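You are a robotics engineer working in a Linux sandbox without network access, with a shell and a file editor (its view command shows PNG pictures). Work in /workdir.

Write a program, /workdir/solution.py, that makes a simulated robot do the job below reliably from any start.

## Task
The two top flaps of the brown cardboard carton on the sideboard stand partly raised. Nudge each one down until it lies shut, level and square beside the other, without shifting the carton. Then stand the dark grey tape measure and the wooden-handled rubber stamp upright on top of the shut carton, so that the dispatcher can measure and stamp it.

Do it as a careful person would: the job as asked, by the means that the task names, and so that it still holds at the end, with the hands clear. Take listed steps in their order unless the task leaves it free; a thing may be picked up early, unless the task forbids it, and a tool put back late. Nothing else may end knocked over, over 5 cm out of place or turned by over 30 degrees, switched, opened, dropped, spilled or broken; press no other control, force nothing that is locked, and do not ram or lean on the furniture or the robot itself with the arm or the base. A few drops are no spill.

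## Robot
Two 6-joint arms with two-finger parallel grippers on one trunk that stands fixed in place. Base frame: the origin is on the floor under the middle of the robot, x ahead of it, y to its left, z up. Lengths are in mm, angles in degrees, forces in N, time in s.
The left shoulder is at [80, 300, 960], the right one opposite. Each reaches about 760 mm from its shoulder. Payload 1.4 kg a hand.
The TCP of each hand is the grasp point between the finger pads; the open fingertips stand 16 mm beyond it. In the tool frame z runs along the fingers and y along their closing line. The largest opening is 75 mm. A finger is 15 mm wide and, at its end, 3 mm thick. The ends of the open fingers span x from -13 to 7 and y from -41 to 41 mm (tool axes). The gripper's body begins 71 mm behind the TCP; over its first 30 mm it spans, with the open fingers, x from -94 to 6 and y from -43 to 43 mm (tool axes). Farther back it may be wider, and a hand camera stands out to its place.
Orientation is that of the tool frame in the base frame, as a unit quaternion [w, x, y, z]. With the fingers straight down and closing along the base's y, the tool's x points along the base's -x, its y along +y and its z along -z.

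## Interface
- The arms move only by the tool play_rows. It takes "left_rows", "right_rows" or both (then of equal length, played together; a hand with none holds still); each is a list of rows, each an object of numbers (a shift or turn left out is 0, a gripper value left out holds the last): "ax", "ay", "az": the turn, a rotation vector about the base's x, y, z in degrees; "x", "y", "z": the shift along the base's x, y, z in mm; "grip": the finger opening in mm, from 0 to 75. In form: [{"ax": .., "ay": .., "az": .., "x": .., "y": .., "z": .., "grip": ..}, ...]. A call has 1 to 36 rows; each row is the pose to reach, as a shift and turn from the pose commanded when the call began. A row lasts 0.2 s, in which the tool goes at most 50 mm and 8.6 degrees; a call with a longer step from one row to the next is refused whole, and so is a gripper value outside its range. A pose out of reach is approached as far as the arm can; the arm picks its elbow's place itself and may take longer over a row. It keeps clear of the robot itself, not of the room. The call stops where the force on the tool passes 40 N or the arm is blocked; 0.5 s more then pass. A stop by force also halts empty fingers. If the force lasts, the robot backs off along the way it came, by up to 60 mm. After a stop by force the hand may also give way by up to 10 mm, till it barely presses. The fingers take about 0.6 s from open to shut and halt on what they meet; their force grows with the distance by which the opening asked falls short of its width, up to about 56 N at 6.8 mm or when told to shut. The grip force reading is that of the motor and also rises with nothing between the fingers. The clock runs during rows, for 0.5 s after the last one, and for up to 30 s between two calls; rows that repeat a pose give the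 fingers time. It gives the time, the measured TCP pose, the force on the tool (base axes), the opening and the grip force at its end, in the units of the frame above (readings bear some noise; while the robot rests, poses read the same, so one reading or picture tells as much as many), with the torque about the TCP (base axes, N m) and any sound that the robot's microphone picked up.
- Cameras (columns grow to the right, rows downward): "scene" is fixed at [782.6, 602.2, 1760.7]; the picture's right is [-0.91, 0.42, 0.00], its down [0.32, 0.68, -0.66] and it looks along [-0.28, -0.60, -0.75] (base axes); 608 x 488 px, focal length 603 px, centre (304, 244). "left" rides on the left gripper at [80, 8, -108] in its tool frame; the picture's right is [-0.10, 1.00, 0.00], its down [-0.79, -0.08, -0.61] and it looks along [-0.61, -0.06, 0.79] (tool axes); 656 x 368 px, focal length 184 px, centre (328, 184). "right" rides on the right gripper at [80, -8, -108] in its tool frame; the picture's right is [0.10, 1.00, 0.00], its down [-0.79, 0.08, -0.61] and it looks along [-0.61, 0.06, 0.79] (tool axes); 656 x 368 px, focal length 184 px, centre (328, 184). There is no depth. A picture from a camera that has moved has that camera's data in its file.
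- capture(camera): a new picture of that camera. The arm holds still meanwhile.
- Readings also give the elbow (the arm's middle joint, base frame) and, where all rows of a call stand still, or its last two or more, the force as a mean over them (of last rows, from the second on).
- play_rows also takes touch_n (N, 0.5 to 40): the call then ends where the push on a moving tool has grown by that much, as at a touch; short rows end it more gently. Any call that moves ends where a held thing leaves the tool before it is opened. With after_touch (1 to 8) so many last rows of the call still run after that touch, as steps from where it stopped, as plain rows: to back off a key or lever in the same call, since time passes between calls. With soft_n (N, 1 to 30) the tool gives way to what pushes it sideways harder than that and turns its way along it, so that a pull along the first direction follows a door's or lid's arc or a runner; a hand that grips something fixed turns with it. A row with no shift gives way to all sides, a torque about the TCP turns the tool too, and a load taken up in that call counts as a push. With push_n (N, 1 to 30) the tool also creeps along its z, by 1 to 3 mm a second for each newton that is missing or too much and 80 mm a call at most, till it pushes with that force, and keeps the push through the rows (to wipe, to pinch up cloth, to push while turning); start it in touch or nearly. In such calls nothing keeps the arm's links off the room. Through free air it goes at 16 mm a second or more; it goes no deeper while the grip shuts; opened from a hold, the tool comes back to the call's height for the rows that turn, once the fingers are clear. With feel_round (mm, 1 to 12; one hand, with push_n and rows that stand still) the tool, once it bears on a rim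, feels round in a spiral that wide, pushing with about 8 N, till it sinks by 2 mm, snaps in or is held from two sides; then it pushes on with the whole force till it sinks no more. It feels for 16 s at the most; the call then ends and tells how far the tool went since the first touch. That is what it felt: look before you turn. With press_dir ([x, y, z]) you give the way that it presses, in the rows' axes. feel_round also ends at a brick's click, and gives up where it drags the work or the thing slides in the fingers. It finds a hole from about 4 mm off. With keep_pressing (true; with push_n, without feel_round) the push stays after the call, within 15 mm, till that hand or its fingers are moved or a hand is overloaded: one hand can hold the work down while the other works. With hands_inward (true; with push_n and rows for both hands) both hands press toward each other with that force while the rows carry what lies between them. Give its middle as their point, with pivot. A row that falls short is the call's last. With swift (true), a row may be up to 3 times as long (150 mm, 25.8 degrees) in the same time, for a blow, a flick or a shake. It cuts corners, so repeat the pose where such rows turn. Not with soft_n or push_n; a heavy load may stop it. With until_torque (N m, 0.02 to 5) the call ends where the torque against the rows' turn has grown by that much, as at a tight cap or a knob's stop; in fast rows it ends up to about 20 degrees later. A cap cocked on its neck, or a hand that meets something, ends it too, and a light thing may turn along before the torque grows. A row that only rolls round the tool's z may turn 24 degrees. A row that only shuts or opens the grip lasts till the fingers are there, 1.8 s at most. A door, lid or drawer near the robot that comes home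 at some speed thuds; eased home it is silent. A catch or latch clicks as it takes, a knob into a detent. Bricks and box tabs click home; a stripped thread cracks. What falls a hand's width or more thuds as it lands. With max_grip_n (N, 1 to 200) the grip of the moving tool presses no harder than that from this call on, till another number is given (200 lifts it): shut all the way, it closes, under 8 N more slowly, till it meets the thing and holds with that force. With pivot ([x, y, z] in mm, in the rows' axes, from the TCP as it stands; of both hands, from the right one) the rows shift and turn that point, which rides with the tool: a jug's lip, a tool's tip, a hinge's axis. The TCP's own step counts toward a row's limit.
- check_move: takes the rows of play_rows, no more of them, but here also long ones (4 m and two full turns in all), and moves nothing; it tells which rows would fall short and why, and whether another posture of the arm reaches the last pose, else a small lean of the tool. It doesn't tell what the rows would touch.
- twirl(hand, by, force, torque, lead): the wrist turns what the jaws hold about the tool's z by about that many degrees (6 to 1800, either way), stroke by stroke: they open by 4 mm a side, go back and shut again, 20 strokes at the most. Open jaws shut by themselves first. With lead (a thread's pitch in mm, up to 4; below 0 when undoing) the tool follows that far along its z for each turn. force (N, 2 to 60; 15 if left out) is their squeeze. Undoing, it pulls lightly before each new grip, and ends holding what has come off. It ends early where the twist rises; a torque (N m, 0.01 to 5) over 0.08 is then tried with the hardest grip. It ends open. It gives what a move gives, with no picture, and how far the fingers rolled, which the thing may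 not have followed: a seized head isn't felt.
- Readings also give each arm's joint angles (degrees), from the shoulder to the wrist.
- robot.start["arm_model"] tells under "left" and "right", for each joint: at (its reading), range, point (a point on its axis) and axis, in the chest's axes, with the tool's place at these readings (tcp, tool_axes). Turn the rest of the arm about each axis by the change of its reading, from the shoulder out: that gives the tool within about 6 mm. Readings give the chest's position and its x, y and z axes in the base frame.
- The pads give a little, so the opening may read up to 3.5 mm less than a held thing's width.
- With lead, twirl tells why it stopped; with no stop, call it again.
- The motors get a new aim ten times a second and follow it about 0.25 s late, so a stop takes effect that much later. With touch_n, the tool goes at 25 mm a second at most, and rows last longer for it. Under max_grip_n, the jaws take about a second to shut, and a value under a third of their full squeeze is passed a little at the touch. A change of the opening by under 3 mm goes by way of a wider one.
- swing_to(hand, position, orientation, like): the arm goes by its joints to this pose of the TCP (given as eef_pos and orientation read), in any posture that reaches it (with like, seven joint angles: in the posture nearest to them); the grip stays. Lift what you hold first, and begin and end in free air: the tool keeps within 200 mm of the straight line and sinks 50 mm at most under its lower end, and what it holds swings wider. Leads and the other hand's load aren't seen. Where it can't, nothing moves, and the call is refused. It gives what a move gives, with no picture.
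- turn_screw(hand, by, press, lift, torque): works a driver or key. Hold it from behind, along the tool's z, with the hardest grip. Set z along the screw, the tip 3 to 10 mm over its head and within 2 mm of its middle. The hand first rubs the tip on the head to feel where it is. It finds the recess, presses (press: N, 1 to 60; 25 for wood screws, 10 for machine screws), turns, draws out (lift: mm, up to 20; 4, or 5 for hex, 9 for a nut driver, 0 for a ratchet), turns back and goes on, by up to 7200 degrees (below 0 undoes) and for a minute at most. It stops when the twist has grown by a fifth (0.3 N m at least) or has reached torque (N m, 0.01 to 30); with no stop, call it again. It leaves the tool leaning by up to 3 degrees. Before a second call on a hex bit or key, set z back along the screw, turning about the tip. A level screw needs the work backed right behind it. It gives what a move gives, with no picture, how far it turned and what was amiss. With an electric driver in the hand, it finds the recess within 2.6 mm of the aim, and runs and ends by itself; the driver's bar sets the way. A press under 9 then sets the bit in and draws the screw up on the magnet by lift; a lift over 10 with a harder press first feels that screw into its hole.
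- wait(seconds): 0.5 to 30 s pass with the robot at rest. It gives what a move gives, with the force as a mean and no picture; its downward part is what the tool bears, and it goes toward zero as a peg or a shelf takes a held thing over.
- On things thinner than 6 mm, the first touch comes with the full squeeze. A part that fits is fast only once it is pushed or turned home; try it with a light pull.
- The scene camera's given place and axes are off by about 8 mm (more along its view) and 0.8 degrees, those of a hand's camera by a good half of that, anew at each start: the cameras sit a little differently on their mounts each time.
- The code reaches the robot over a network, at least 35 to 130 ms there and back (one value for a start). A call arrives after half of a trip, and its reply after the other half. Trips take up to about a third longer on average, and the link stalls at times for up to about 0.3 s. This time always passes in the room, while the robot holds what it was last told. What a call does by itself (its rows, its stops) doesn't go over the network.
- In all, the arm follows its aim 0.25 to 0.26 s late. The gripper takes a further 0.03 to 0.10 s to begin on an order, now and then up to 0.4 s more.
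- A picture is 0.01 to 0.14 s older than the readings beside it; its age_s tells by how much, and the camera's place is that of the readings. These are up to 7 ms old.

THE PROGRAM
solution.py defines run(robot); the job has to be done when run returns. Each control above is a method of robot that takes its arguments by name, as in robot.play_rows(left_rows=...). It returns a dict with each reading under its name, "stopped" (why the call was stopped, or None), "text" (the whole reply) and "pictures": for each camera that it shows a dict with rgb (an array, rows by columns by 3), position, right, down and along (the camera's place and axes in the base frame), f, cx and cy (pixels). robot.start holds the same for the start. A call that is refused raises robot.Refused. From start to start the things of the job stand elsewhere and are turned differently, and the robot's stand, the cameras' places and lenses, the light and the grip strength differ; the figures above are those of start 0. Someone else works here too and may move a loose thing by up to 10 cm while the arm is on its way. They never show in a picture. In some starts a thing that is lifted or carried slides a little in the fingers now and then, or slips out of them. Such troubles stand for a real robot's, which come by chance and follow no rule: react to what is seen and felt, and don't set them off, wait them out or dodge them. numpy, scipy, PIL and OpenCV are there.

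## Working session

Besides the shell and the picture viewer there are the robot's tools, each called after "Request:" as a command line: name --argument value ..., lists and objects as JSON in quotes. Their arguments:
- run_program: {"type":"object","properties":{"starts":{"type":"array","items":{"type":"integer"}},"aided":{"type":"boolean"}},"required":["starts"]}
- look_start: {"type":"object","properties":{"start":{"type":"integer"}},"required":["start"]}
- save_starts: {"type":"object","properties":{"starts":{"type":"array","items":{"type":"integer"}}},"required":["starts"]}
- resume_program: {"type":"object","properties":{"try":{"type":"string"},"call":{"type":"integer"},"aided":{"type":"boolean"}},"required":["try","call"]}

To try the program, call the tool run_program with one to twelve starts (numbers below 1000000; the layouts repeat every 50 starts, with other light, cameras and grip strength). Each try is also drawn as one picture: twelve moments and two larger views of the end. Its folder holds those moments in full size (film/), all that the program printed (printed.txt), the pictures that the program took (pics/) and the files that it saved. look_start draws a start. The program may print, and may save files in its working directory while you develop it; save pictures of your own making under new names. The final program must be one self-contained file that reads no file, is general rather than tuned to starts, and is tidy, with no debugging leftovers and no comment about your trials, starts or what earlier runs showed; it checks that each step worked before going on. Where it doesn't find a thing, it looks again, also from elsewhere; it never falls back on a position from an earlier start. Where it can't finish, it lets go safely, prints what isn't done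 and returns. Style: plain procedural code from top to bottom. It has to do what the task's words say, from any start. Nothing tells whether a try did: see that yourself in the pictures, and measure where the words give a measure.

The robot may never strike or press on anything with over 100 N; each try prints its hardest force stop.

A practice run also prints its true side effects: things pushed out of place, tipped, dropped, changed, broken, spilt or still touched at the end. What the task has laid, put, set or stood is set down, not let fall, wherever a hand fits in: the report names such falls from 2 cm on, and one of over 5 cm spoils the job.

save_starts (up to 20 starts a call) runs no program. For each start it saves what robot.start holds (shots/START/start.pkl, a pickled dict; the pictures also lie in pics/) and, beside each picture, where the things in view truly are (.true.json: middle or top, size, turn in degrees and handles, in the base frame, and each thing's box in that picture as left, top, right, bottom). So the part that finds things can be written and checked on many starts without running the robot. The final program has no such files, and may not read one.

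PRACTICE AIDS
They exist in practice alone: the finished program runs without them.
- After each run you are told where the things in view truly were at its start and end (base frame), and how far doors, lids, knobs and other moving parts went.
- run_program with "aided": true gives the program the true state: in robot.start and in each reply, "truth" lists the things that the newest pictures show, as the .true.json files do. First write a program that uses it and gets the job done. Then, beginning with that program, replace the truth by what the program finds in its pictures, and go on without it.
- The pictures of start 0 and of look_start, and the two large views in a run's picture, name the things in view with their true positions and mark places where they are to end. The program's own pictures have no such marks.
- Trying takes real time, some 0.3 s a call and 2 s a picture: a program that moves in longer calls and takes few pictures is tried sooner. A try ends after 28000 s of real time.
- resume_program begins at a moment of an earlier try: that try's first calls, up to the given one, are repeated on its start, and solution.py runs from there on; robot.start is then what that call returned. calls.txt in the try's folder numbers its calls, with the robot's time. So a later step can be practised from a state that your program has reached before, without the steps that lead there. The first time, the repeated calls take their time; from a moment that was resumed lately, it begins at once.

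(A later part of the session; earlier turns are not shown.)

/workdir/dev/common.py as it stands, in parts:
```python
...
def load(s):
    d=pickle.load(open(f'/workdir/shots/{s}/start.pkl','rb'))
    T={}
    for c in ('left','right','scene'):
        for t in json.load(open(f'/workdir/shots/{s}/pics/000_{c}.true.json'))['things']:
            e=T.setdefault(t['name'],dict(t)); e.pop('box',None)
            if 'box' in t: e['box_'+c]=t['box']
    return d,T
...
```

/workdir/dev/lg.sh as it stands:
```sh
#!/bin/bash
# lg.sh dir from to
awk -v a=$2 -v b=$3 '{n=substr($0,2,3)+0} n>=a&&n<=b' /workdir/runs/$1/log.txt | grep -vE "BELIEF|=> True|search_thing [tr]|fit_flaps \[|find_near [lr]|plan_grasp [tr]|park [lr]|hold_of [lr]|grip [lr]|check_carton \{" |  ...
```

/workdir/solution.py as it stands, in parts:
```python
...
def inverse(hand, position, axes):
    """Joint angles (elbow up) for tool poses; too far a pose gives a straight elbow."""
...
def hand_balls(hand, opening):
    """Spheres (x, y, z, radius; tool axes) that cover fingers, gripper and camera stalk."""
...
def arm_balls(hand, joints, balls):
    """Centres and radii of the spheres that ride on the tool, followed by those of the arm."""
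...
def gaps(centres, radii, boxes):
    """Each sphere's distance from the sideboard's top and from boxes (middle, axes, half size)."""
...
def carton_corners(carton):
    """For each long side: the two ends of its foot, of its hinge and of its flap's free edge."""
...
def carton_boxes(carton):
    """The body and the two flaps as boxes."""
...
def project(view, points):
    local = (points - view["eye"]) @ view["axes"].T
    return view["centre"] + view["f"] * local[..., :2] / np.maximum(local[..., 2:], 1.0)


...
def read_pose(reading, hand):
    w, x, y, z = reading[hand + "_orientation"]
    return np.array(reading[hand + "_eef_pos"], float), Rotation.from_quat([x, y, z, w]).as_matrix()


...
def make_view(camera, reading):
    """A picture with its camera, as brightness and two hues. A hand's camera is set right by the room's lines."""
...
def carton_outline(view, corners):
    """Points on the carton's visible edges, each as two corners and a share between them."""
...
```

```bash
cd /workdir && python3 dev/sum.py $(ls -dv runs/013*) && dev/lg.sh 013_start2100 38 70
```

```text
013_start410 F nc8 *11 F nc34 .77 nc36 .80 nc39 .79 A:r/75/T g32 g54 .79 .85 .76 .71 A:l/75/T g28 g52 .74 .80 .60
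013_start2100 F *12 F *26 .85 .76 .74 A:r/75/T g32 STOP@43: stopped in row 14 (right hand): the hel *43 !travel@43 !carry_to_carton@43 g52 !move_thing@46 ANEW@46 .84 .83 .69 A:l/75/T g30 g52 .79 .00 !find_near@79 ANEW@79 .58 .37 !find_near@90 A:None ANEW@90 .00 !find_near@100 ANEW@100 .58
013_start2151 F F *30 .71 .69 .64 A:r/75/F g32 g54 .87 .88 g75 .75 .67 A:r/75/T g32 g54 .73 .82 .76 .69 A:l/75/T g29 g52 .72 .77 .55
013_start2202 F *13 F *27 .87 .86 nc41 .80 A:r/75/F g64 g75 nc54 .89 .85 .78 .74 A:r/75/T g32 g54 .85 .89 .82 .78 A:l/75/T g28 g52 .74 .84 .61
013_start2253 F *12 F *24 .67 g48 .78 A:None ANEW@40 .78 g75 .78 .79 A:r/75/F g32 g54 .90 .87 g75 .81 .79 !trim@86 A:r/75/T g32 g54 .72 .89 .86 .79 A:l/75/T g29 g52 .67 .80 .63
013_start2304 F *11 F *24 .88 .77 .77 A:l/75/T g32 g54 .70 .64 g75 .59 .57 A:l/75/T g29 g52 .69 .70 .61
013_start2355 F !check_carton@9 F *18 F *30 .90 .86 .73 A:r/75/T g32 g54 .69 .81 .79 .77 A:l/75/T g29 g52 .74 .71 .67
013_start2406 F F *26 .87 .84 .70 A:r/75/T g32 g54 .74 .72 .64 .60 A:l/75/T g29 g52 .67 .82 .58
013_start2457 F F *29 .87 .85 .81 A:r/75/F g66 STOP@48: stopped in row 9 (right hand): the held !turn_in_place@48 g52 !move_thing@52 ANEW@52 .92 g75 .80 .76 A:r/75/F g32 g54 .86 .78 g75 .82 .68 A:r/75/T g32 nc101 g54 .72 .82 .75 .76 A:l/75/T g30 g52 .77 .81 .62
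013_start2508 F *13 F *26 .79 .80 .72 A:r/75/T g32 g54 .78 .85 g60 .88 .73 A:l/60/T g29 g52 .60 .75 .75
013_start2559 F *13 F *25 .91 .84 .74 .81 A:r/75/T g32 g54 .84 .79 .75 .67 A:l/75/T g30 g52 .71 .65 .67
013_start2611 F *12 F *24 .63 nc37 .73 nc41 .73 A:r/75/T g32 nc45 !check_carton@46 g54 .65 .85 .82 .70 A:l/75/T g29 g52 .83 .64 .67
38 . r 5 -> [ 501.5 -209.2 957.6] A(h-61 t56 r-1) F [4.3 4.8 1.1] o 75.0 
38 trim right [ 500.4 -210.6 960.9] A(h-60 t56 r-1) 5.00
38 look right
39 capture 'right'} pic 13
39 error ([0.4 4.8 7.7], R[-0.8 -1.2 0.5])
39 look => {skew=R[-0.8 -1.2 0.5] sees_carton=True}
39 search_thing => ([ 497.1 -205.3 922.2 106.9], [-0. 0. 0.], 0.74, 34.04)
39 trim right [ 496.7 -210. 959.5] A(h-61 t56 r-1) 3.50
40 . r 2 -> [ 498.7 -210.2 958.3] A(h-61 t56 r-1) F [4. 4.3 1.3] o 75.0 
40 approach => {cost=20.60 hand=right heading=-59.82 height=45.00 opening=75.00 direct=True}
40 move_thing {cost=20.60 hand=right heading=-59.82 height=45.00 opening=75.00 direct=True} tape measure
40 move_fingers right 0.00
41 . r 2 -> [ 497.3 -210.6 958.3] A(h-61 t56 r-1) F [3.9 2.7 0.6] o 32.0 
41 move_fingers => 32.00
42 . r 5 -> [ 493.5 -209.4 995.1] A(h-61 t54 r-2) F [-2.7 -3.3 -5. ] o 32.0 
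42 carry_to_carton {cost=20.60 hand=right heading=-59.82 height=45.00 opening=75.00 direct=True} tape measure ([37.2 0. 23.2], A(h-180 t57 r180)) A(h-60 t57 r-0)
42 travel right [33. 41.2 27.9 52.4 90.9 0.8] (tape measure, arr(30, 3))
43 . r 18 -> [ 495.8 -72.9 1154. ] A(h9 t49 r11) F [2.7 1.7 3.3] o 0.0 STOP stopped in row 14 (right hand): the held thing left the tool; the commanded pose is now the me
43 travel => False
43 carry_to_carton => False
43 let_go {cost=20.60 hand=right heading=-59.82 height=45.00 opening=75.00 direct=True} tape measure ([37.2 0. 23.2], A(h-180 t57 r180))
43 move_fingers right 52.00
44 . r 2 -> [ 495.5 -73.4 1150. ] A(h9 t48 r10) F [4.5 2.6 3. ] o 52.4 
44 move_fingers => 52.40
45 . r 5 -> [ 471.5 -79.1 1188.2] A(h9 t52 r12) F [-5.4 -3.7 -7.4] o 52.4 
46 . r 4 -> [ 419.3 -84.6 1214. ] A(h10 t52 r12) F [3.9 1.8 4.9] o 52.4 
46 let_go => None
46 move_thing => False
46 find_anew tape measure
46 travel left [ 9.1 -16.7 87.1 78. 79.7 16.2]
47 . l 3 -> [ 309.6 320.6 1126.4] A(h-9 t33 r0) F [ 3.8 -0.9 6.6] o 75.0 
47 travel right [ -9.1 -16.7 87.1 78. 100.3 -16.2]
48 . r 9 -> [ 305.4 -323.7 1126.5] A(h9 t33 r-0) F [1.6 0.3 3.6] o 52.4 
48 check_carton
48 look scene
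49 capture 'scene'} pic 14
49 look => {}
49 look left
50 capture 'left'} pic 15
50 error ([ 1.5 -5. -4.6], R[-1.3 0.9 0.4])
50 look => {skew=R[-1.3 0.9 0.4] sees_carton=True}
50 look right
51 capture 'right'} pic 16
51 error ([1.5 7.1 2.9], R[-0.8 -2.2 1.1])
51 look => {skew=R[-0.8 -2.2 1.1] sees_carton=True}
51 look scene
52 capture 'scene'} pic 17
52 look => {}
52 find_in ({skew=R[-1.3 0.9 0.4] sees_carton=True}, {skew=R[-0.8 -2.2 1.1] sees_carton=True}, {}) tape measure
52 search_thing => ([490. 538.8 930.7 -1.7], [-0. 0. 0.], 0.49, -1.67)
52 search_thing => ([492.4 534.2 929.2 3.2], [-0. 0. -0.], 0.56, 7.80)
52 search_thing => ([509.6 551.5 930.6 63.5], [-0. 0. 0.], 0.27, 3.01)
52 search_thing => ([468.5 -76.7 913.7 77.9], [-0. -0. 0.], 0.46, -0.67)
52 search_thing => ([478.9 -80. 912.9 -4.1], [ 0. -0. -0.], 0.53, 5.68)
52 search_thing => ([471.1 -73. 905.3 -1.5], [-0. 0. 0.], 0.52, 11.72)
52 search_thing => ([ 676.4 192.7 1054.1 53.7], [ 0. -0. 0.], 0.88, 29.39)
52 search_thing => ([ 676.5 192.9 1054.1 53.7], [-0. -0. -0.], 0.00, -43.82)
52 search_thing => ([ 676.4 192.7 1054.1 53.7], [0. 0. 0.], 0.00, -60.00)
52 search_thing => ([476.1 -82. 915.2 175.2], [ 0. -0. -0.], 0.52, 4.53)
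52 search_thing => ([480.9 -78.2 905.8 70.2], [-0. -0. -0.], 0.44, -1.45)
52 search_thing => ([475. -69.1 914.3 178.4], [-0. 0. 0.], 0.52, 11.66)
52 search_thing => ([483. -57.7 935.8 5.5], [-0. 0. 0.], 0.51, 11.70)
52 search_thing => ([462.7 -66.5 919.4 77.8], [-0. -0. 0.], 0.43, -3.25)
52 search_thing => ([469.3 -88.1 921.7 -4.1], [ 0. -0. 0.], 0.51, 3.58)
52 search_thing => ([483. -57.7 935.8 5.5], [-0. 0. 0.], 0.51, 11.70)
52 search_thing => ([462.7 -66.5 919.4 77.8], [-0. -0. 0.], 0.43, -3.25)
52 search_thing => ([469.3 -88.1 921.7 -4.1], [ 0. -0. 0.], 0.51, 3.58)
52 stand_on_carton rubber stamp
52 approach rubber stamp
52 plan_grasp => {cost=0.15 hand=left heading=6.72 height=54.00 opening=75.00 direct=True}
52 travel right [ -0. -12. 80. 75. 90. 0.]
53 . r 3 -> [ 334.7 -302.2 1145.7] A(h1 t36 r1) F [-2.5 -1.5 -3.4] o 52.4 
53 travel left [ 7.3 -9.2 115.1 22.1 89.9 1.6]
54 . l 6 -> [ 451. 351. 1034.5] A(h7 t52 r1) F [-0.3 0.4 3.3] o 75.0 
54 check_carton
54 look scene
55 capture 'scene'} pic 18
55 look => {}
55 look left
56 capture 'left'} pic 19
56 error ([ 6. -5.4 -8.2], R[-1.2 0.9 0.2])
56 look => {skew=R[-1.2 0.9 0.2] sees_carton=True}
56 search_thing => ([526.1 354.5 918.1 176.9], [-0. 0. 0.], 0.84, 86.29)
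56 plan_grasp => {cost=0.16 hand=left heading=6.67 height=54.00 opening=75.00 direct=True}
56 travel right [ -0. -12. 80. 75. 90. 0.]
57 . l 5 -> [ 498.2 357.3 1020.4] A(h7 t51 r1) F [-5.9 -1.1 -2.5] o 75.0 
57 trim left [ 500.2 357.6 1022.2] A(h7 t52 r1) 5.00
57 look left
58 capture 'left'} pic 20
58 error ([ 1.3 -2. -2.1], R[-1.1 1.1 -0.1])
58 look => {skew=R[-1.1 1.1 -0.1] sees_carton=True}
58 search_thing => ([525.2 358.7 923.4 -3.7], [0. 0. 0.], 0.83, 86.95)
59 . l 5 -> [525.7 361.1 988.8] A(h7 t53 r1) F [-0.1 -0.1 1.8] o 75.0 
59 trim left [524. 360.7 982.5] A(h8 t52 r1) 5.00
60 . l 2 -> [524.5 361.1 982. ] A(h7 t52 r1) F [0.5 0.4 2.3] o 75.0 
60 look left
61 capture 'left'} pic 21
61 error ([ 5.4 -5.3 -6.9], R[-1.5 1. 0.4])
61 look => {skew=R[-1.5 1. 0.4] sees_carton=True}
61 search_thing => ([532. 354.1 916.9 175.8], [-0. -0. -0.], 0.69, 55.18)
61 trim left [526.6 359.4 977.8] A(h7 t52 r2) 3.50
62 . l 2 -> [525.3 360.6 977.7] A(h7 t52 r1) F [-2.2 1.6 2.2] o 75.0 
62 approach => {cost=0.16 hand=left heading=6.67 height=54.00 opening=75.00 direct=True}
62 move_thing {cost=0.16 hand=left heading=6.67 height=54.00 opening=75.00 direct=True} rubber stamp
62 move_fingers left 0.00
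63 . l 2 -> [526.6 360. 978.4] A(h8 t52 r1) F [-2.9 0.2 0.6] o 29.6 
63 move_fingers => 29.60
64 . l 5 -> [ 524.2 359.4 1005.4] A(h8 t50 r2) F [-3.1 0.2 -3.6] o 29.6 
64 carry_to_carton {cost=0.16 hand=left heading=6.67 height=54.00 opening=75.00 direct=True} rubber stamp ([42.6 -0. 34.2], A(h-180 t51 r-11)) A(h7 t51 r-0)
64 travel left [-19.7 33.9 30.4 61. 90.8 1.3] (rubber stamp, arr(46, 3))
65 . l 16 -> [ 562.1 125.1 1166.5] A(h-19 t55 r2) F [2.5 0.6 3.2] o 29.6 
65 look left
66 capture 'left'} pic 22
66 error ([ 0.1 -4.9 -9.8], R[-0.2 1.7 0.2])
66 look => {skew=R[-0.2 1.7 0.2] sees_carton=True}
66 set_down left [ 567.8 118.1 1104.6] A(h-20 t51 r-0)
67 . l 8 -> [ 565.5 124.3 1118.4] A(h-19 t51 r1) F [ 6.2 -3.1 3.7] o 29.6 
67 lower_to_rest left A(h-19 t53 r1) 1084.43 3.00
68 . l 4 -> [ 566.1 123.5 1112.3] A(h-19 t51 r1) F [ 8.8 -3.3 5.8] o 29.6 
69 . l 4 -> [ 565.9 123.6 1110.7] A(h-19 t52 r1) F [ 4.5 -1.6 3. ] o 29.6 
70 . l 4 -> [ 567.6 123.7 1109.9] A(h-19 t53 r1) F [ 5.8 -1.7 5.2] o 29.6 
```

View /workdir/runs/013_start2100/film.png

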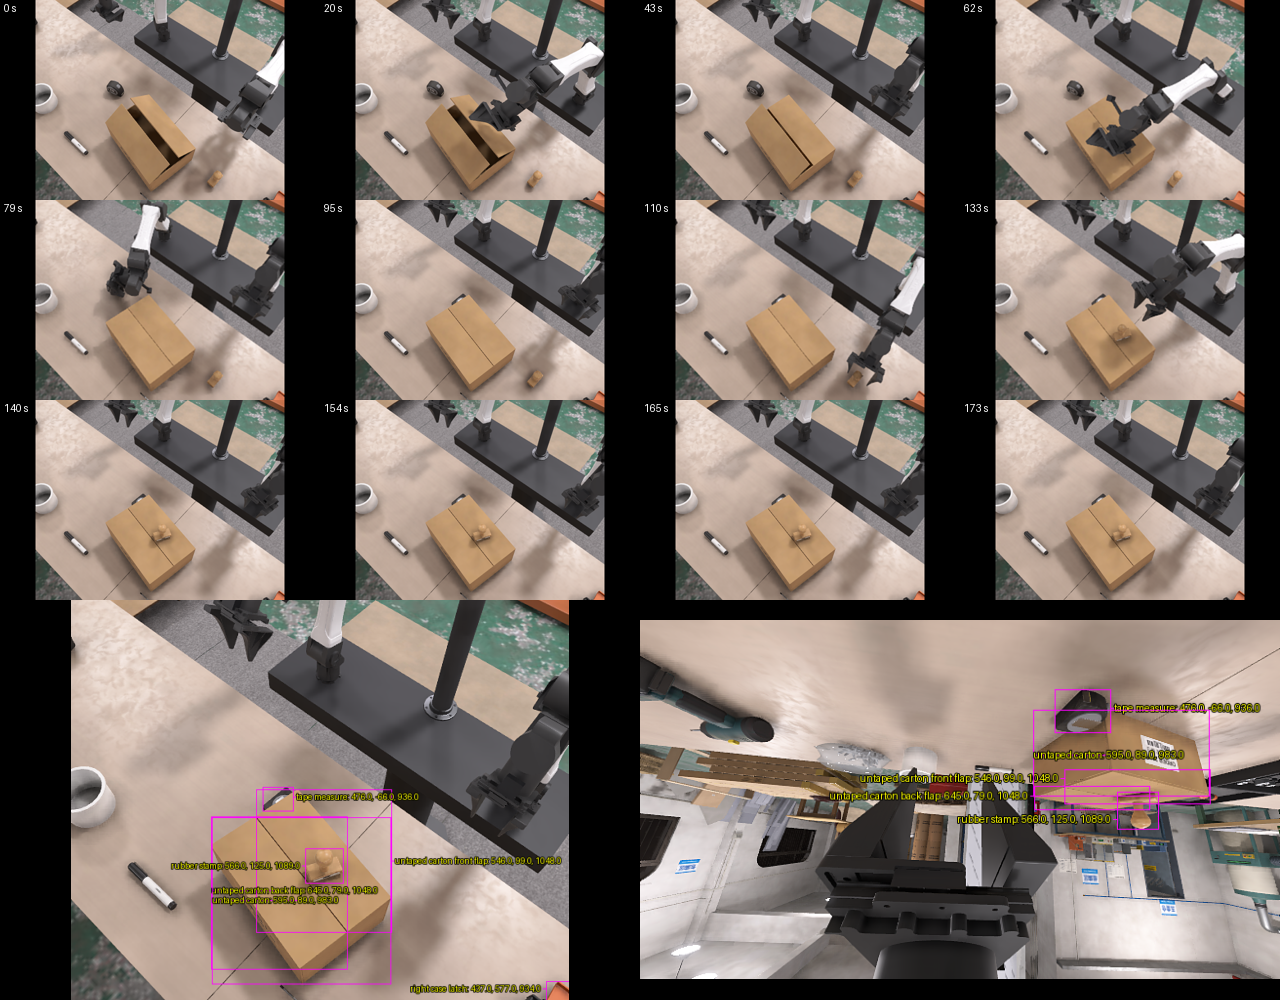

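```bash
cd /workdir && dev/lg.sh 013_start2611 0 56 | grep -vE "look |capture|move_fingers" | cut -c1-150; grep -n BELIEF runs/013_start2611/log.txt | sed -E 's/ +/ /g' | cut -c1-90 | head -20
```

```text
0 raise_hand left 1020.00
0 raise_hand => None
0 raise_hand right 1020.00
0 raise_hand => None
0 survey 10.00
1 search_carton (30.00, 30.00)
1 fit_flaps => ([532.5 79.2 919.5 20.1 34. 32.1], [ 0.1 -0. -0. ], 0.84, 210.31)
1 search_carton => ([532.5 79.2 919.5 20.1 34. 32.1], [ 0.1 -0. -0. ], 0.84, 210.31)
1 travel left [ 9.1 -16.7 87.1 78. 79.7 16.2]
2 . l 7 -> [ 303.6 321.5 1123.8] A(h-10 t32 r-0) F [-0.2 -2.2 -0.1] o 75.1 
3 travel right [ -9.1 -16.7 87.1 78. 100.3 -16.2]
4 . r 7 -> [ 301.9 -323.1 1120.7] A(h9 t32 r-0) F [-1.7 0.8 -3.7] o 75.1 
5 fit_flaps => ([524. 79.3 923.7 20. 32.3 32.1], [0.1 0.4 0. ], 0.80, 187.40)
5 find_in ({skew=R[ 0.5 3.4 -0.1] sees_carton=True}, {skew=R[ 1.5 3.1 -1.8] sees_carton=True}, {}) tape measure
5 search_thing => ([609.8 544.3 916.2 90.1], [ 0. -0. 0.], 0.51, 1.43)
5 search_thing => ([609.8 544.3 916.2 90.1], [0. 0. 0.], 0.00, 0.00)
5 search_thing => ([609.8 544.3 916.2 90.1], [0. 0. 0.], 0.00, 0.00)
5 search_thing => ([ 567.4 -156.3 913.4 127.2], [-0. -0. 0.], 0.91, 46.44)
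5 search_thing => ([ 567.4 -156.3 913.4 127.2], [0. 0. 0.], 0.00, 0.00)
5 search_thing => ([ 553.8 -160.3 921. 127.1], [ 0. 0. -0.], 0.78, 39.75)
5 search_thing => ([ 553.5 -160.7 920.2 127.5], [ 0. -0. 0.], 0.79, 39.92)
5 search_thing => ([ 553.5 -160.7 920.2 127.5], [0. 0. 0.], 0.00, 0.00)
5 search_thing => ([ 560.5 -159.3 917.5 124.9], [ 0. -0. 0.], 0.90, 45.99)
5 find_in ({skew=R[ 0.5 3.4 -0.1] sees_carton=True}, {skew=R[ 1.5 3.1 -1.8] sees_carton=True}, {}) rubber stamp
5 search_thing => ([395.4 294.1 917.8 6.5], [ 0. -0. -0.], 0.89, 73.43)
5 search_thing => ([397.7 296.6 917.8 7.4], [-0. -0. 0.], 0.59, 21.13)
5 search_thing => ([402.4 291.9 916.8 5.8], [ 0. 0. -0.], 0.89, 65.50)
5 search_thing => ([402.3 -23.6 919.4 91.6], [0. 0. 0.], 0.16, -49.01)
5 search_thing => ([398.5 292.6 910.8 5.3], [-0. 0. -0.], 0.89, 64.73)
5 search_thing => ([396.1 293.9 917.1 6.8], [ 0. -0. 0.], 0.88, 72.33)
5 search_thing => ([397.2 295.1 918.5 9.4], [-0. -0. -0.], 0.58, 20.87)
5 nudge_flap 4
5 plan_nudge 4
5 plan_nudge => (left, ([ 522.8 121.8 1165.8], A(h-21 t40 r-95)), ([ 522.8 121.8 1088.2], A(h-21 t40 r-95)))
5 travel left [-14.5 27.3 39.1 73.8 85.5 -89.6]
6 . l 15 -> [ 519.1 124.2 1169.1] A(h-22 t40 r-95) F [ 2.4 -1.3 2. ] o 75.1 
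6 trim left [ 522.8 121.8 1165.8] A(h-21 t40 r-95) 8.00
6 check_carton
8 error ([ 3.1 8.8 -10.9], R[1.3 2.5 0.2])
9 . l 8 -> [ 521.1 112.3 1111.9] A(h-22 t40 r-95) F [ 5. -0.5 3.3] o 75.1 
9 lower_to_rest left A(h-21 t40 r-95) 1074.14 0.80
10 . l 9 -> [ 521.3 112.9 1107.4] A(h-22 t40 r-95) F [ 3.3 -0.4 3.1] o 75.1 
11 . l 9 -> [ 521.4 113.2 1100.8] A(h-22 t40 r-95) F [ 8.2 -2.6 5. ] o 75.1 
12 . l 9 -> [ 521. 112.5 1098.2] A(h-22 t40 r-95) F [2.3 0.7 1.5] o 75.1 ['heard: thud'] 
13 . l 9 -> [ 520.7 112.8 1098.2] A(h-22 t41 r-95) F [ 3.5 -0.8 5.5] o 74.8 
14 . l 9 -> [ 520. 113. 1098.2] A(h-22 t42 r-95) F [ 2.5 -0.6 6.4] o 74.8 
15 . l 2 -> [ 519.8 112.5 1098.2] A(h-22 t42 r-95) F [-4.9 2.7 -1.6] o 74.8 
16 . l 5 -> [ 522.8 119.9 1167.9] A(h-21 t41 r-95) F [-9. 1.3 -8.9] o 75.1 
16 travel left [ 0. -12. 80. 75. 90. 0.]
17 . l 14 -> [ 341. 298.1 1147.7] A(h-1 t37 r-0) F [ 2.2 -1.7 3.1] o 75.1 
17 nudge_flap => None
17 check_carton
18 fit_flaps => ([517.9 82.9 920. 20.2 0. 31.8], [0. 0. 0.], 0.85, 201.62)
18 nudge_flap 5
18 plan_nudge 5
18 plan_nudge => (left, ([ 545.6 39.1 1166. ], A(h-29 t52 r-95)), ([ 545.6 39.1 1091.6], A(h-29 t52 r-95)))
18 travel left [-22.2 26.5 50.2 51.5 84.9 -91. ]
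19 . l 14 -> [ 544.6 42.7 1168.4] A(h-28 t52 r-94) F [-6.1 3.9 -5.3] o 75.1 
19 trim left [ 545.6 39.1 1166. ] A(h-29 t52 r-95) 8.00
19 check_carton
21 error ([ 1.2 9. -11.6], R[1.7 2.3 0.3])
22 . l 7 -> [ 546.6 30.4 1114.4] A(h-29 t51 r-95) F [ 6.1 -0.9 2.5] o 75.1 
22 lower_to_rest left A(h-29 t52 r-95) 1078.25 0.80
23 . l 9 -> [ 546.1 30.8 1110.6] A(h-29 t52 r-95) F [ 5.1 -1.6 2.3] o 75.1 
24 . l 9 -> [ 546.7 29.3 1104.9] A(h-29 t52 r-95) F [ 4.8 -2.1 2.2] o 75.1 ['heard: thud'] 
25 . l 9 -> [ 547.4 29.3 1105. ] A(h-29 t53 r-95) F [ 5.3 -2.3 3.5] o 74.8 
26 . l 9 -> [ 549.5 28.7 1105.1] A(h-28 t54 r-95) F [ 5.7 -2.8 3.8] o 74.8 
27 . l 9 -> [ 548.8 27.8 1104.8] A(h-28 t55 r-95) F [ 3.8 -1.6 4.4] o 74.8 
28 . l 2 -> [ 548.6 27.7 1104.9] A(h-28 t55 r-95) F [0.2 0.3 0.4] o 74.8 
29 . l 5 -> [ 543.6 39.2 1168.6] A(h-28 t52 r-95) F [-8.4 2. -7. ] o 75.1 
29 travel left [ 0. -12. 80. 75. 90. 0.]
30 . l 14 -> [ 341.7 297.1 1149.8] A(h-1 t37 r-0) F [ 2.9 -0.6 3.8] o 75.1 
30 nudge_flap => None
30 check_carton
31 fit_flaps => ([517.7 82.3 920. 20.1 -0. 0. ], [-0. 0. -0.], 0.83, 180.38)
31 stand_on_carton tape measure
31 approach tape measure
31 plan_grasp => {cost=35.86 hand=right heading=-40.19 height=45.00 opening=75.00 direct=True}
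31 travel left [ 0. -12. 80. 75. 90. 0.]
31 travel right [34. 39.6 36.2 86.5 47.6 65.8]
32 . r 10 -> [ 500.7 -105.5 1071.7] A(h-34 t46 r6) F [4.5 2.2 2.5] o 75.1 
32 check_carton
34 error ([ 1.2 -4.2 -8.9], R[-1.1 1.7 -1. ])
34 search_thing => ([ 566.4 -164.4 912.1 135.1], [-0. 0. 0.], 0.63, 18.20)
34 plan_grasp => {cost=12.67 hand=right heading=-41.01 height=45.00 opening=75.00 direct=True}
34 travel left [ 0. -12. 80. 75. 90. 0.]
35 . r 9 -> [ 544. -151.1 1003.9] A(h-39 t52 r-1) F [-2.3 0. 1.1] o 75.1 
35 trim right [ 557.7 -153.7 1007.9] A(h-39 t55 r2) 5.00
36 . r 2 -> [ 555.3 -155.6 1008.5] A(h-39 t54 r0) F [-9.3 -4.6 -3.6] o 75.1 
37 error ([ 0.6 -2.1 -7.1], R[-0.7 1.7 -1. ])
37 search_thing => ([ 555.1 -157.8 920.2 132.9], [-0. 0. -0.], 0.73, 32.79)
38 . r 4 -> [ 553.5 -154.8 968.8] A(h-39 t54 r0) F [6.6 4.7 2.5] o 75.1 
38 trim right [ 554.5 -155.7 975.2] A(h-39 t55 r2) 5.00
39 . r 2 -> [ 553.6 -155.3 969.5] A(h-39 t54 r1) F [5.8 4.3 0.7] o 75.1 
40 . r 2 -> [ 553.4 -157.7 973.5] A(h-39 t55 r1) F [-4.6 -2.7 -5.1] o 75.1 
41 error ([ 0.3 -1. -5.7], R[-1.6 1.5 -0.4])
41 search_thing => ([ 552.5 -155.9 923.8 134.9], [-0. 0. 0.], 0.73, 32.58)
41 trim right [ 552.2 -154.8 974.5] A(h-39 t54 r3) 3.50
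41 approach => {cost=12.67 hand=right heading=-41.01 height=45.00 opening=75.00 direct=True}
41 move_thing {cost=12.67 hand=right heading=-41.01 height=45.00 opening=75.00 direct=True} tape measure
42 . r 2 -> [ 553.5 -157.8 974.4] A(h-39 t55 r1) F [ 0.4 0.5 -0.4] o 32.0 
43 . r 5 -> [ 551. -157.1 1018.3] A(h-39 t54 r1) F [-8.7 -6.6 -7.3] o 32.0 
43 carry_to_carton {cost=12.67 hand=right heading=-41.01 height=45.00 opening=75.00 direct=True} tape measure ([38.3 0. 23.5], A(h-179 t55 r180)) A(h-
43 travel right [37.7 36.2 33.2 51.7 90.4 -1.1] (tape measure, arr(30, 3))
44 . r 21 -> [ 507.6 43.1 1134.1] A(h38 t55 r-1) F [ -7.9 -6.3 -10. ] o 32.0 
45 error ([ 0.1 -0.5 -4.5], R[-1.3 3.5 -1.3])
45 check_carton
46 check_carton => False
46 travel right [36.8 37.8 33. 47.6 90.4 -2.7] (tape measure, arr(30, 3))
47 . r 5 -> [ 522. 45. 1135.4] A(h37 t58 r-2) F [-11. -7.6 -11.8] o 32.0 
48 error ([ 3.3 -5.2 -19.5], R[-1.3 3.7 -0.9])
48 set_down right [ 528.8 48.3 1094.9] A(h37 t57 r-1)
49 . r 2 -> [ 527.4 50. 1133.5] A(h37 t58 r-2) F [-9. -7.1 -9.7] o 32.0 
49 lower_to_rest right A(h37 t61 r-3) 1084.42 3.00
50 . r 4 -> [ 528.4 52.8 1124.2] A(h37 t57 r-2) F [-7.4 -5.8 -7.4] o 32.0 
51 . r 4 -> [ 528.2 52.3 1120.3] A(h37 t57 r-3) F [-9.1 -7. -9.2] o 32.0 
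52 . r 4 -> [ 531.8 55.2 1113.6] A(h37 t57 r-3) F [6.1 5.6 3.3] o 32.0 
53 . r 4 -> [ 530.7 55.4 1113.5] A(h36 t58 r-3) F [7. 4.1 4.2] o 32.0 
54 . r 4 -> [ 530.4 55. 1113.4] A(h37 t59 r-3) F [5.5 4. 4.6] o 32.0 
55 . r 4 -> [ 530.2 55. 1113.2] A(h37 t59 r-3) F [4.4 2.9 6.1] o 32.0 
56 . r 2 -> [ 530. 54.7 1112.9] A(h37 t59 r-3) F [-7.4 -6. -6. ] o 32.0 
56 let_go {cost=12.67 hand=right heading=-41.01 height=45.00 opening=75.00 direct=True} tape measure ([38.3 0. 23.5], A(h-179 t55 r180))
41:[ 5 4.8] BELIEF [518. 83.3 920. 20.1 34. 32.1] {tape measure=[ 567.4 -156.3 913.4 127.2
58:[ 5 4.8] BELIEF [518. 83.3 920. 20.1 34. 32.1] {tape measure=[ 567.4 -156.3 913.4 127.2
60:[ 5 4.8] BELIEF [518. 83.3 920. 20.1 34. 32.1] {tape measure=[ 567.4 -156.3 913.4 127.2
74:[ 7 18.5] BELIEF [518. 83.3 920. 20.1 34. 32.1] {tape measure=[ 567.4 -156.3 913.4 127.
102:[ 18 38.9] BELIEF [518. 83.3 920. 20.1 0. 31.8] {tape measure=[ 567.4 -156.3 913.4 127
116:[ 20 43.5] BELIEF [518. 83.3 920. 20.1 0. 31.8] {tape measure=[ 567.4 -156.3 913.4 127
144:[ 31 63.7] BELIEF [518. 83.3 920. 20.1 -0. 0. ] {tape measure=[ 567.4 -156.3 913.4 127
161:[ 33 67.2] BELIEF [518. 83.3 920. 20.1 -0. 0. ] {tape measure=[ 567.4 -156.3 913.4 127
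170:[ 34 67.2] BELIEF [518. 83.3 920. 20.1 -0. 0. ] {tape measure=[ 566.4 -164.4 912.1 135
189:[ 37 71.9] BELIEF [518. 83.3 920. 20.1 -0. 0. ] {tape measure=[ 555.1 -157.8 920.2 132
203:[ 41 75.6] BELIEF [518. 83.3 920. 20.1 -0. 0. ] {tape measure=[ 552.5 -155.9 923.8 134
225:[ 46 84.9] BELIEF [535.8 87. 920. 25.5 -0. 0. ] {tape measure=[ 552.5 -155.9 923.8 -41
253:[ 59 101.6] BELIEF [535.8 87. 920. 25.5 -0. 0. ] {tape measure=[ 531.9 47.4 1048.5 36.
263:[ 60 101.6] BELIEF [535.8 87. 920. 25.5 -0. 0. ] {tape measure=[ 533.3 48.6 1047.6 37.
282:[ 63 106.8] BELIEF [535.8 87. 920. 25.5 -0. 0. ] {tape measure=[ 533.3 48.6 1047.6 37.
291:[ 64 106.8] BELIEF [535.8 87. 920. 25.5 -0. 0. ] {tape measure=[ 533.3 48.6 1047.6 37.
309:[ 66 110.1] BELIEF [535.8 87. 920. 25.5 -0. 0. ] {tape measure=[ 533.3 48.6 1047.6 37.
321:[ 68 112.3] BELIEF [535.8 87. 920. 25.5 -0. 0. ] {tape measure=[ 533.3 48.6 1047.6 37.
358:[ 83 135.4] BELIEF [535.8 87. 920. 25.5 -0. 0. ] {tape measure=[ 533.3 48.6 1047.6 37.
368:[ 84 135.4] BELIEF [535.8 87. 920. 25.5 -0. 0. ] {tape measure=[ 533.3 48.6 1047.6 37.
```

View /workdir/runs/013_start2611/film.png

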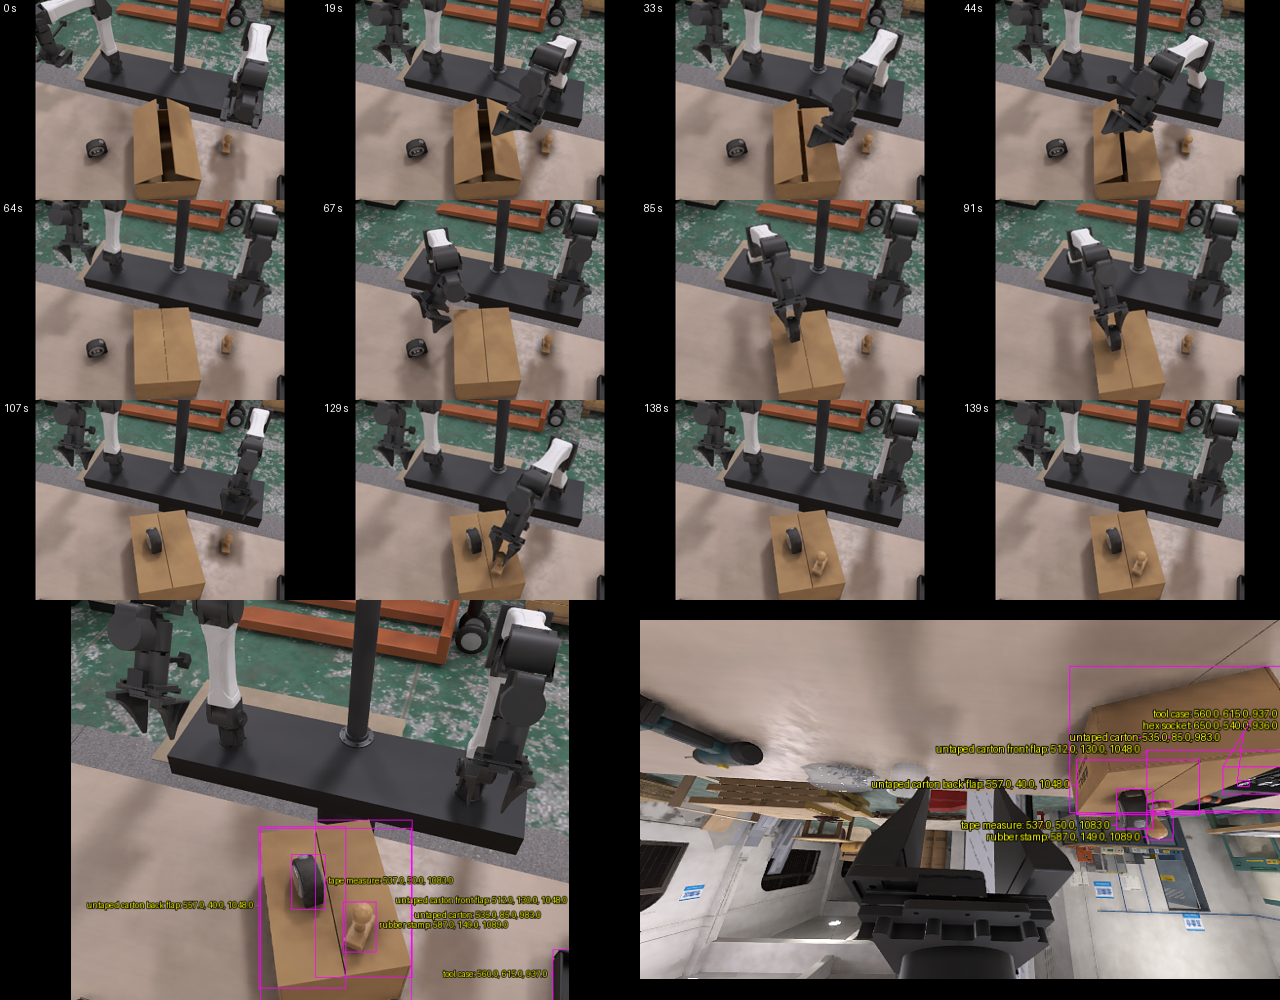

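```bash
cd /workdir && ls runs/013_start2611 runs/013_start2611/pics | head -60; cat > /tmp/c1.py <<'E'
import sys,pickle,glob,numpy as np,cv2
sys.path.insert(0,'/workdir')
import solution as S
np.set_printoptions(precision=1,suppress=True)
d='runs/013_start2611/'
ims=[]
for f in sorted(glob.glob(d+'cap*.pkl'))[9:16]:
    c=pickle.load(open(f,'rb')); r=c['reading']; cam=c['camera']; rig=c['rig']
    p,R=S.read_pose(r,'right')
    j=S.inverse('right',p,R)
    old=np.array([516,80,920,21,0,0.]);new=np.array([535,85,920,26,0,0.])
    ce,ra=S.arm_balls('right',j,S.hand_balls('right',r['right_opening']))
    g=S.gaps(ce+[0,0,0],ra,S.carton_boxes(old)); g0=S.gaps(ce,ra,[])
    g=np.where(g<g0,g,999)
    print(f[-7:],cam,p,'gap',g.min().round(1),g.argmin(),len(g), ce[g.argmin()])
    v=S.make_view(cam,r); v.update(rig['cameras'][cam])
    im=v['rgb'].copy()
    for cc,col in((old,(255,0,0)),(new,(0,255,0))):
        co=S.carton_corners(cc); a,b,s=S.carton_outline(v,co)
        for q in S.project(v,co[a]+s[:,None]*(co[b]-co[a])):
            if abs(q).max()<2000: cv2.circle(im,(int(q[0]),int(q[1])),1,col,-1)
    ims.append(cv2.resize(im,(656,368)))
while len(ims)%2: ims.append(ims[-1]*0)
cv2.imwrite('/tmp/a.png',np.vstack([np.hstack(ims[i:i+2]) for i in range(0,len(ims),2)])[...,::-1])
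E
python3 /tmp/c1.py
```

```text
runs/013_start2611:
calls.txt
cap001.pkl
cap002.pkl
cap003.pkl
cap004.pkl
cap005.pkl
cap006.pkl
cap007.pkl
cap008.pkl
cap009.pkl
cap010.pkl
cap011.pkl
cap012.pkl
cap013.pkl
cap014.pkl
cap015.pkl
cap016.pkl
cap017.pkl
cap018.pkl
cap019.pkl
cap020.pkl
cap021.pkl
cap022.pkl
cap023.pkl
cap024.pkl
cap025.pkl
cap026.pkl
film
film.png
log.txt
pics
printed.txt
solution.py

runs/013_start2611/pics:
000_left.json
000_left.png
000_right.json
000_right.png
000_scene.json
000_scene.png
001_scene.json
001_scene.png
003_left.json
003_left.png
005_right.json
005_right.png
008_scene.json
008_scene.png
009_left.json
009_left.png
022_scene.json
022_scene.png
024_scene.json
024_scene.png
025_left.json
025_left.png
038_scene.json
038_scene.png
010.pkl scene [ 500.7 -105.5 1071.7] gap 26.8 24 36 [ 390.   -30.8 1089.2]
011.pkl right [ 500.7 -105.5 1071.7] gap 26.8 24 36 [ 390.   -30.8 1089.2]
012.pkl right [ 555.3 -155.6 1008.5] gap 5.4 24 36 [ 446.1  -76.9 1007.1]
013.pkl right [ 553.4 -157.7  973.5] gap 5.4 24 36 [445.7 -77.  970.7]
014.pkl right [ 507.6   43.1 1134.1] gap 65.1 24 36 [ 406.8  -46.1 1130.8]
015.pkl scene [ 507.6   43.1 1134.1] gap 65.1 24 36 [ 406.8  -46.1 1130.8]
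016.pkl right [ 522.    45.  1135.4] gap 59.5 24 36 [ 422.1  -44.8 1125.5]
```

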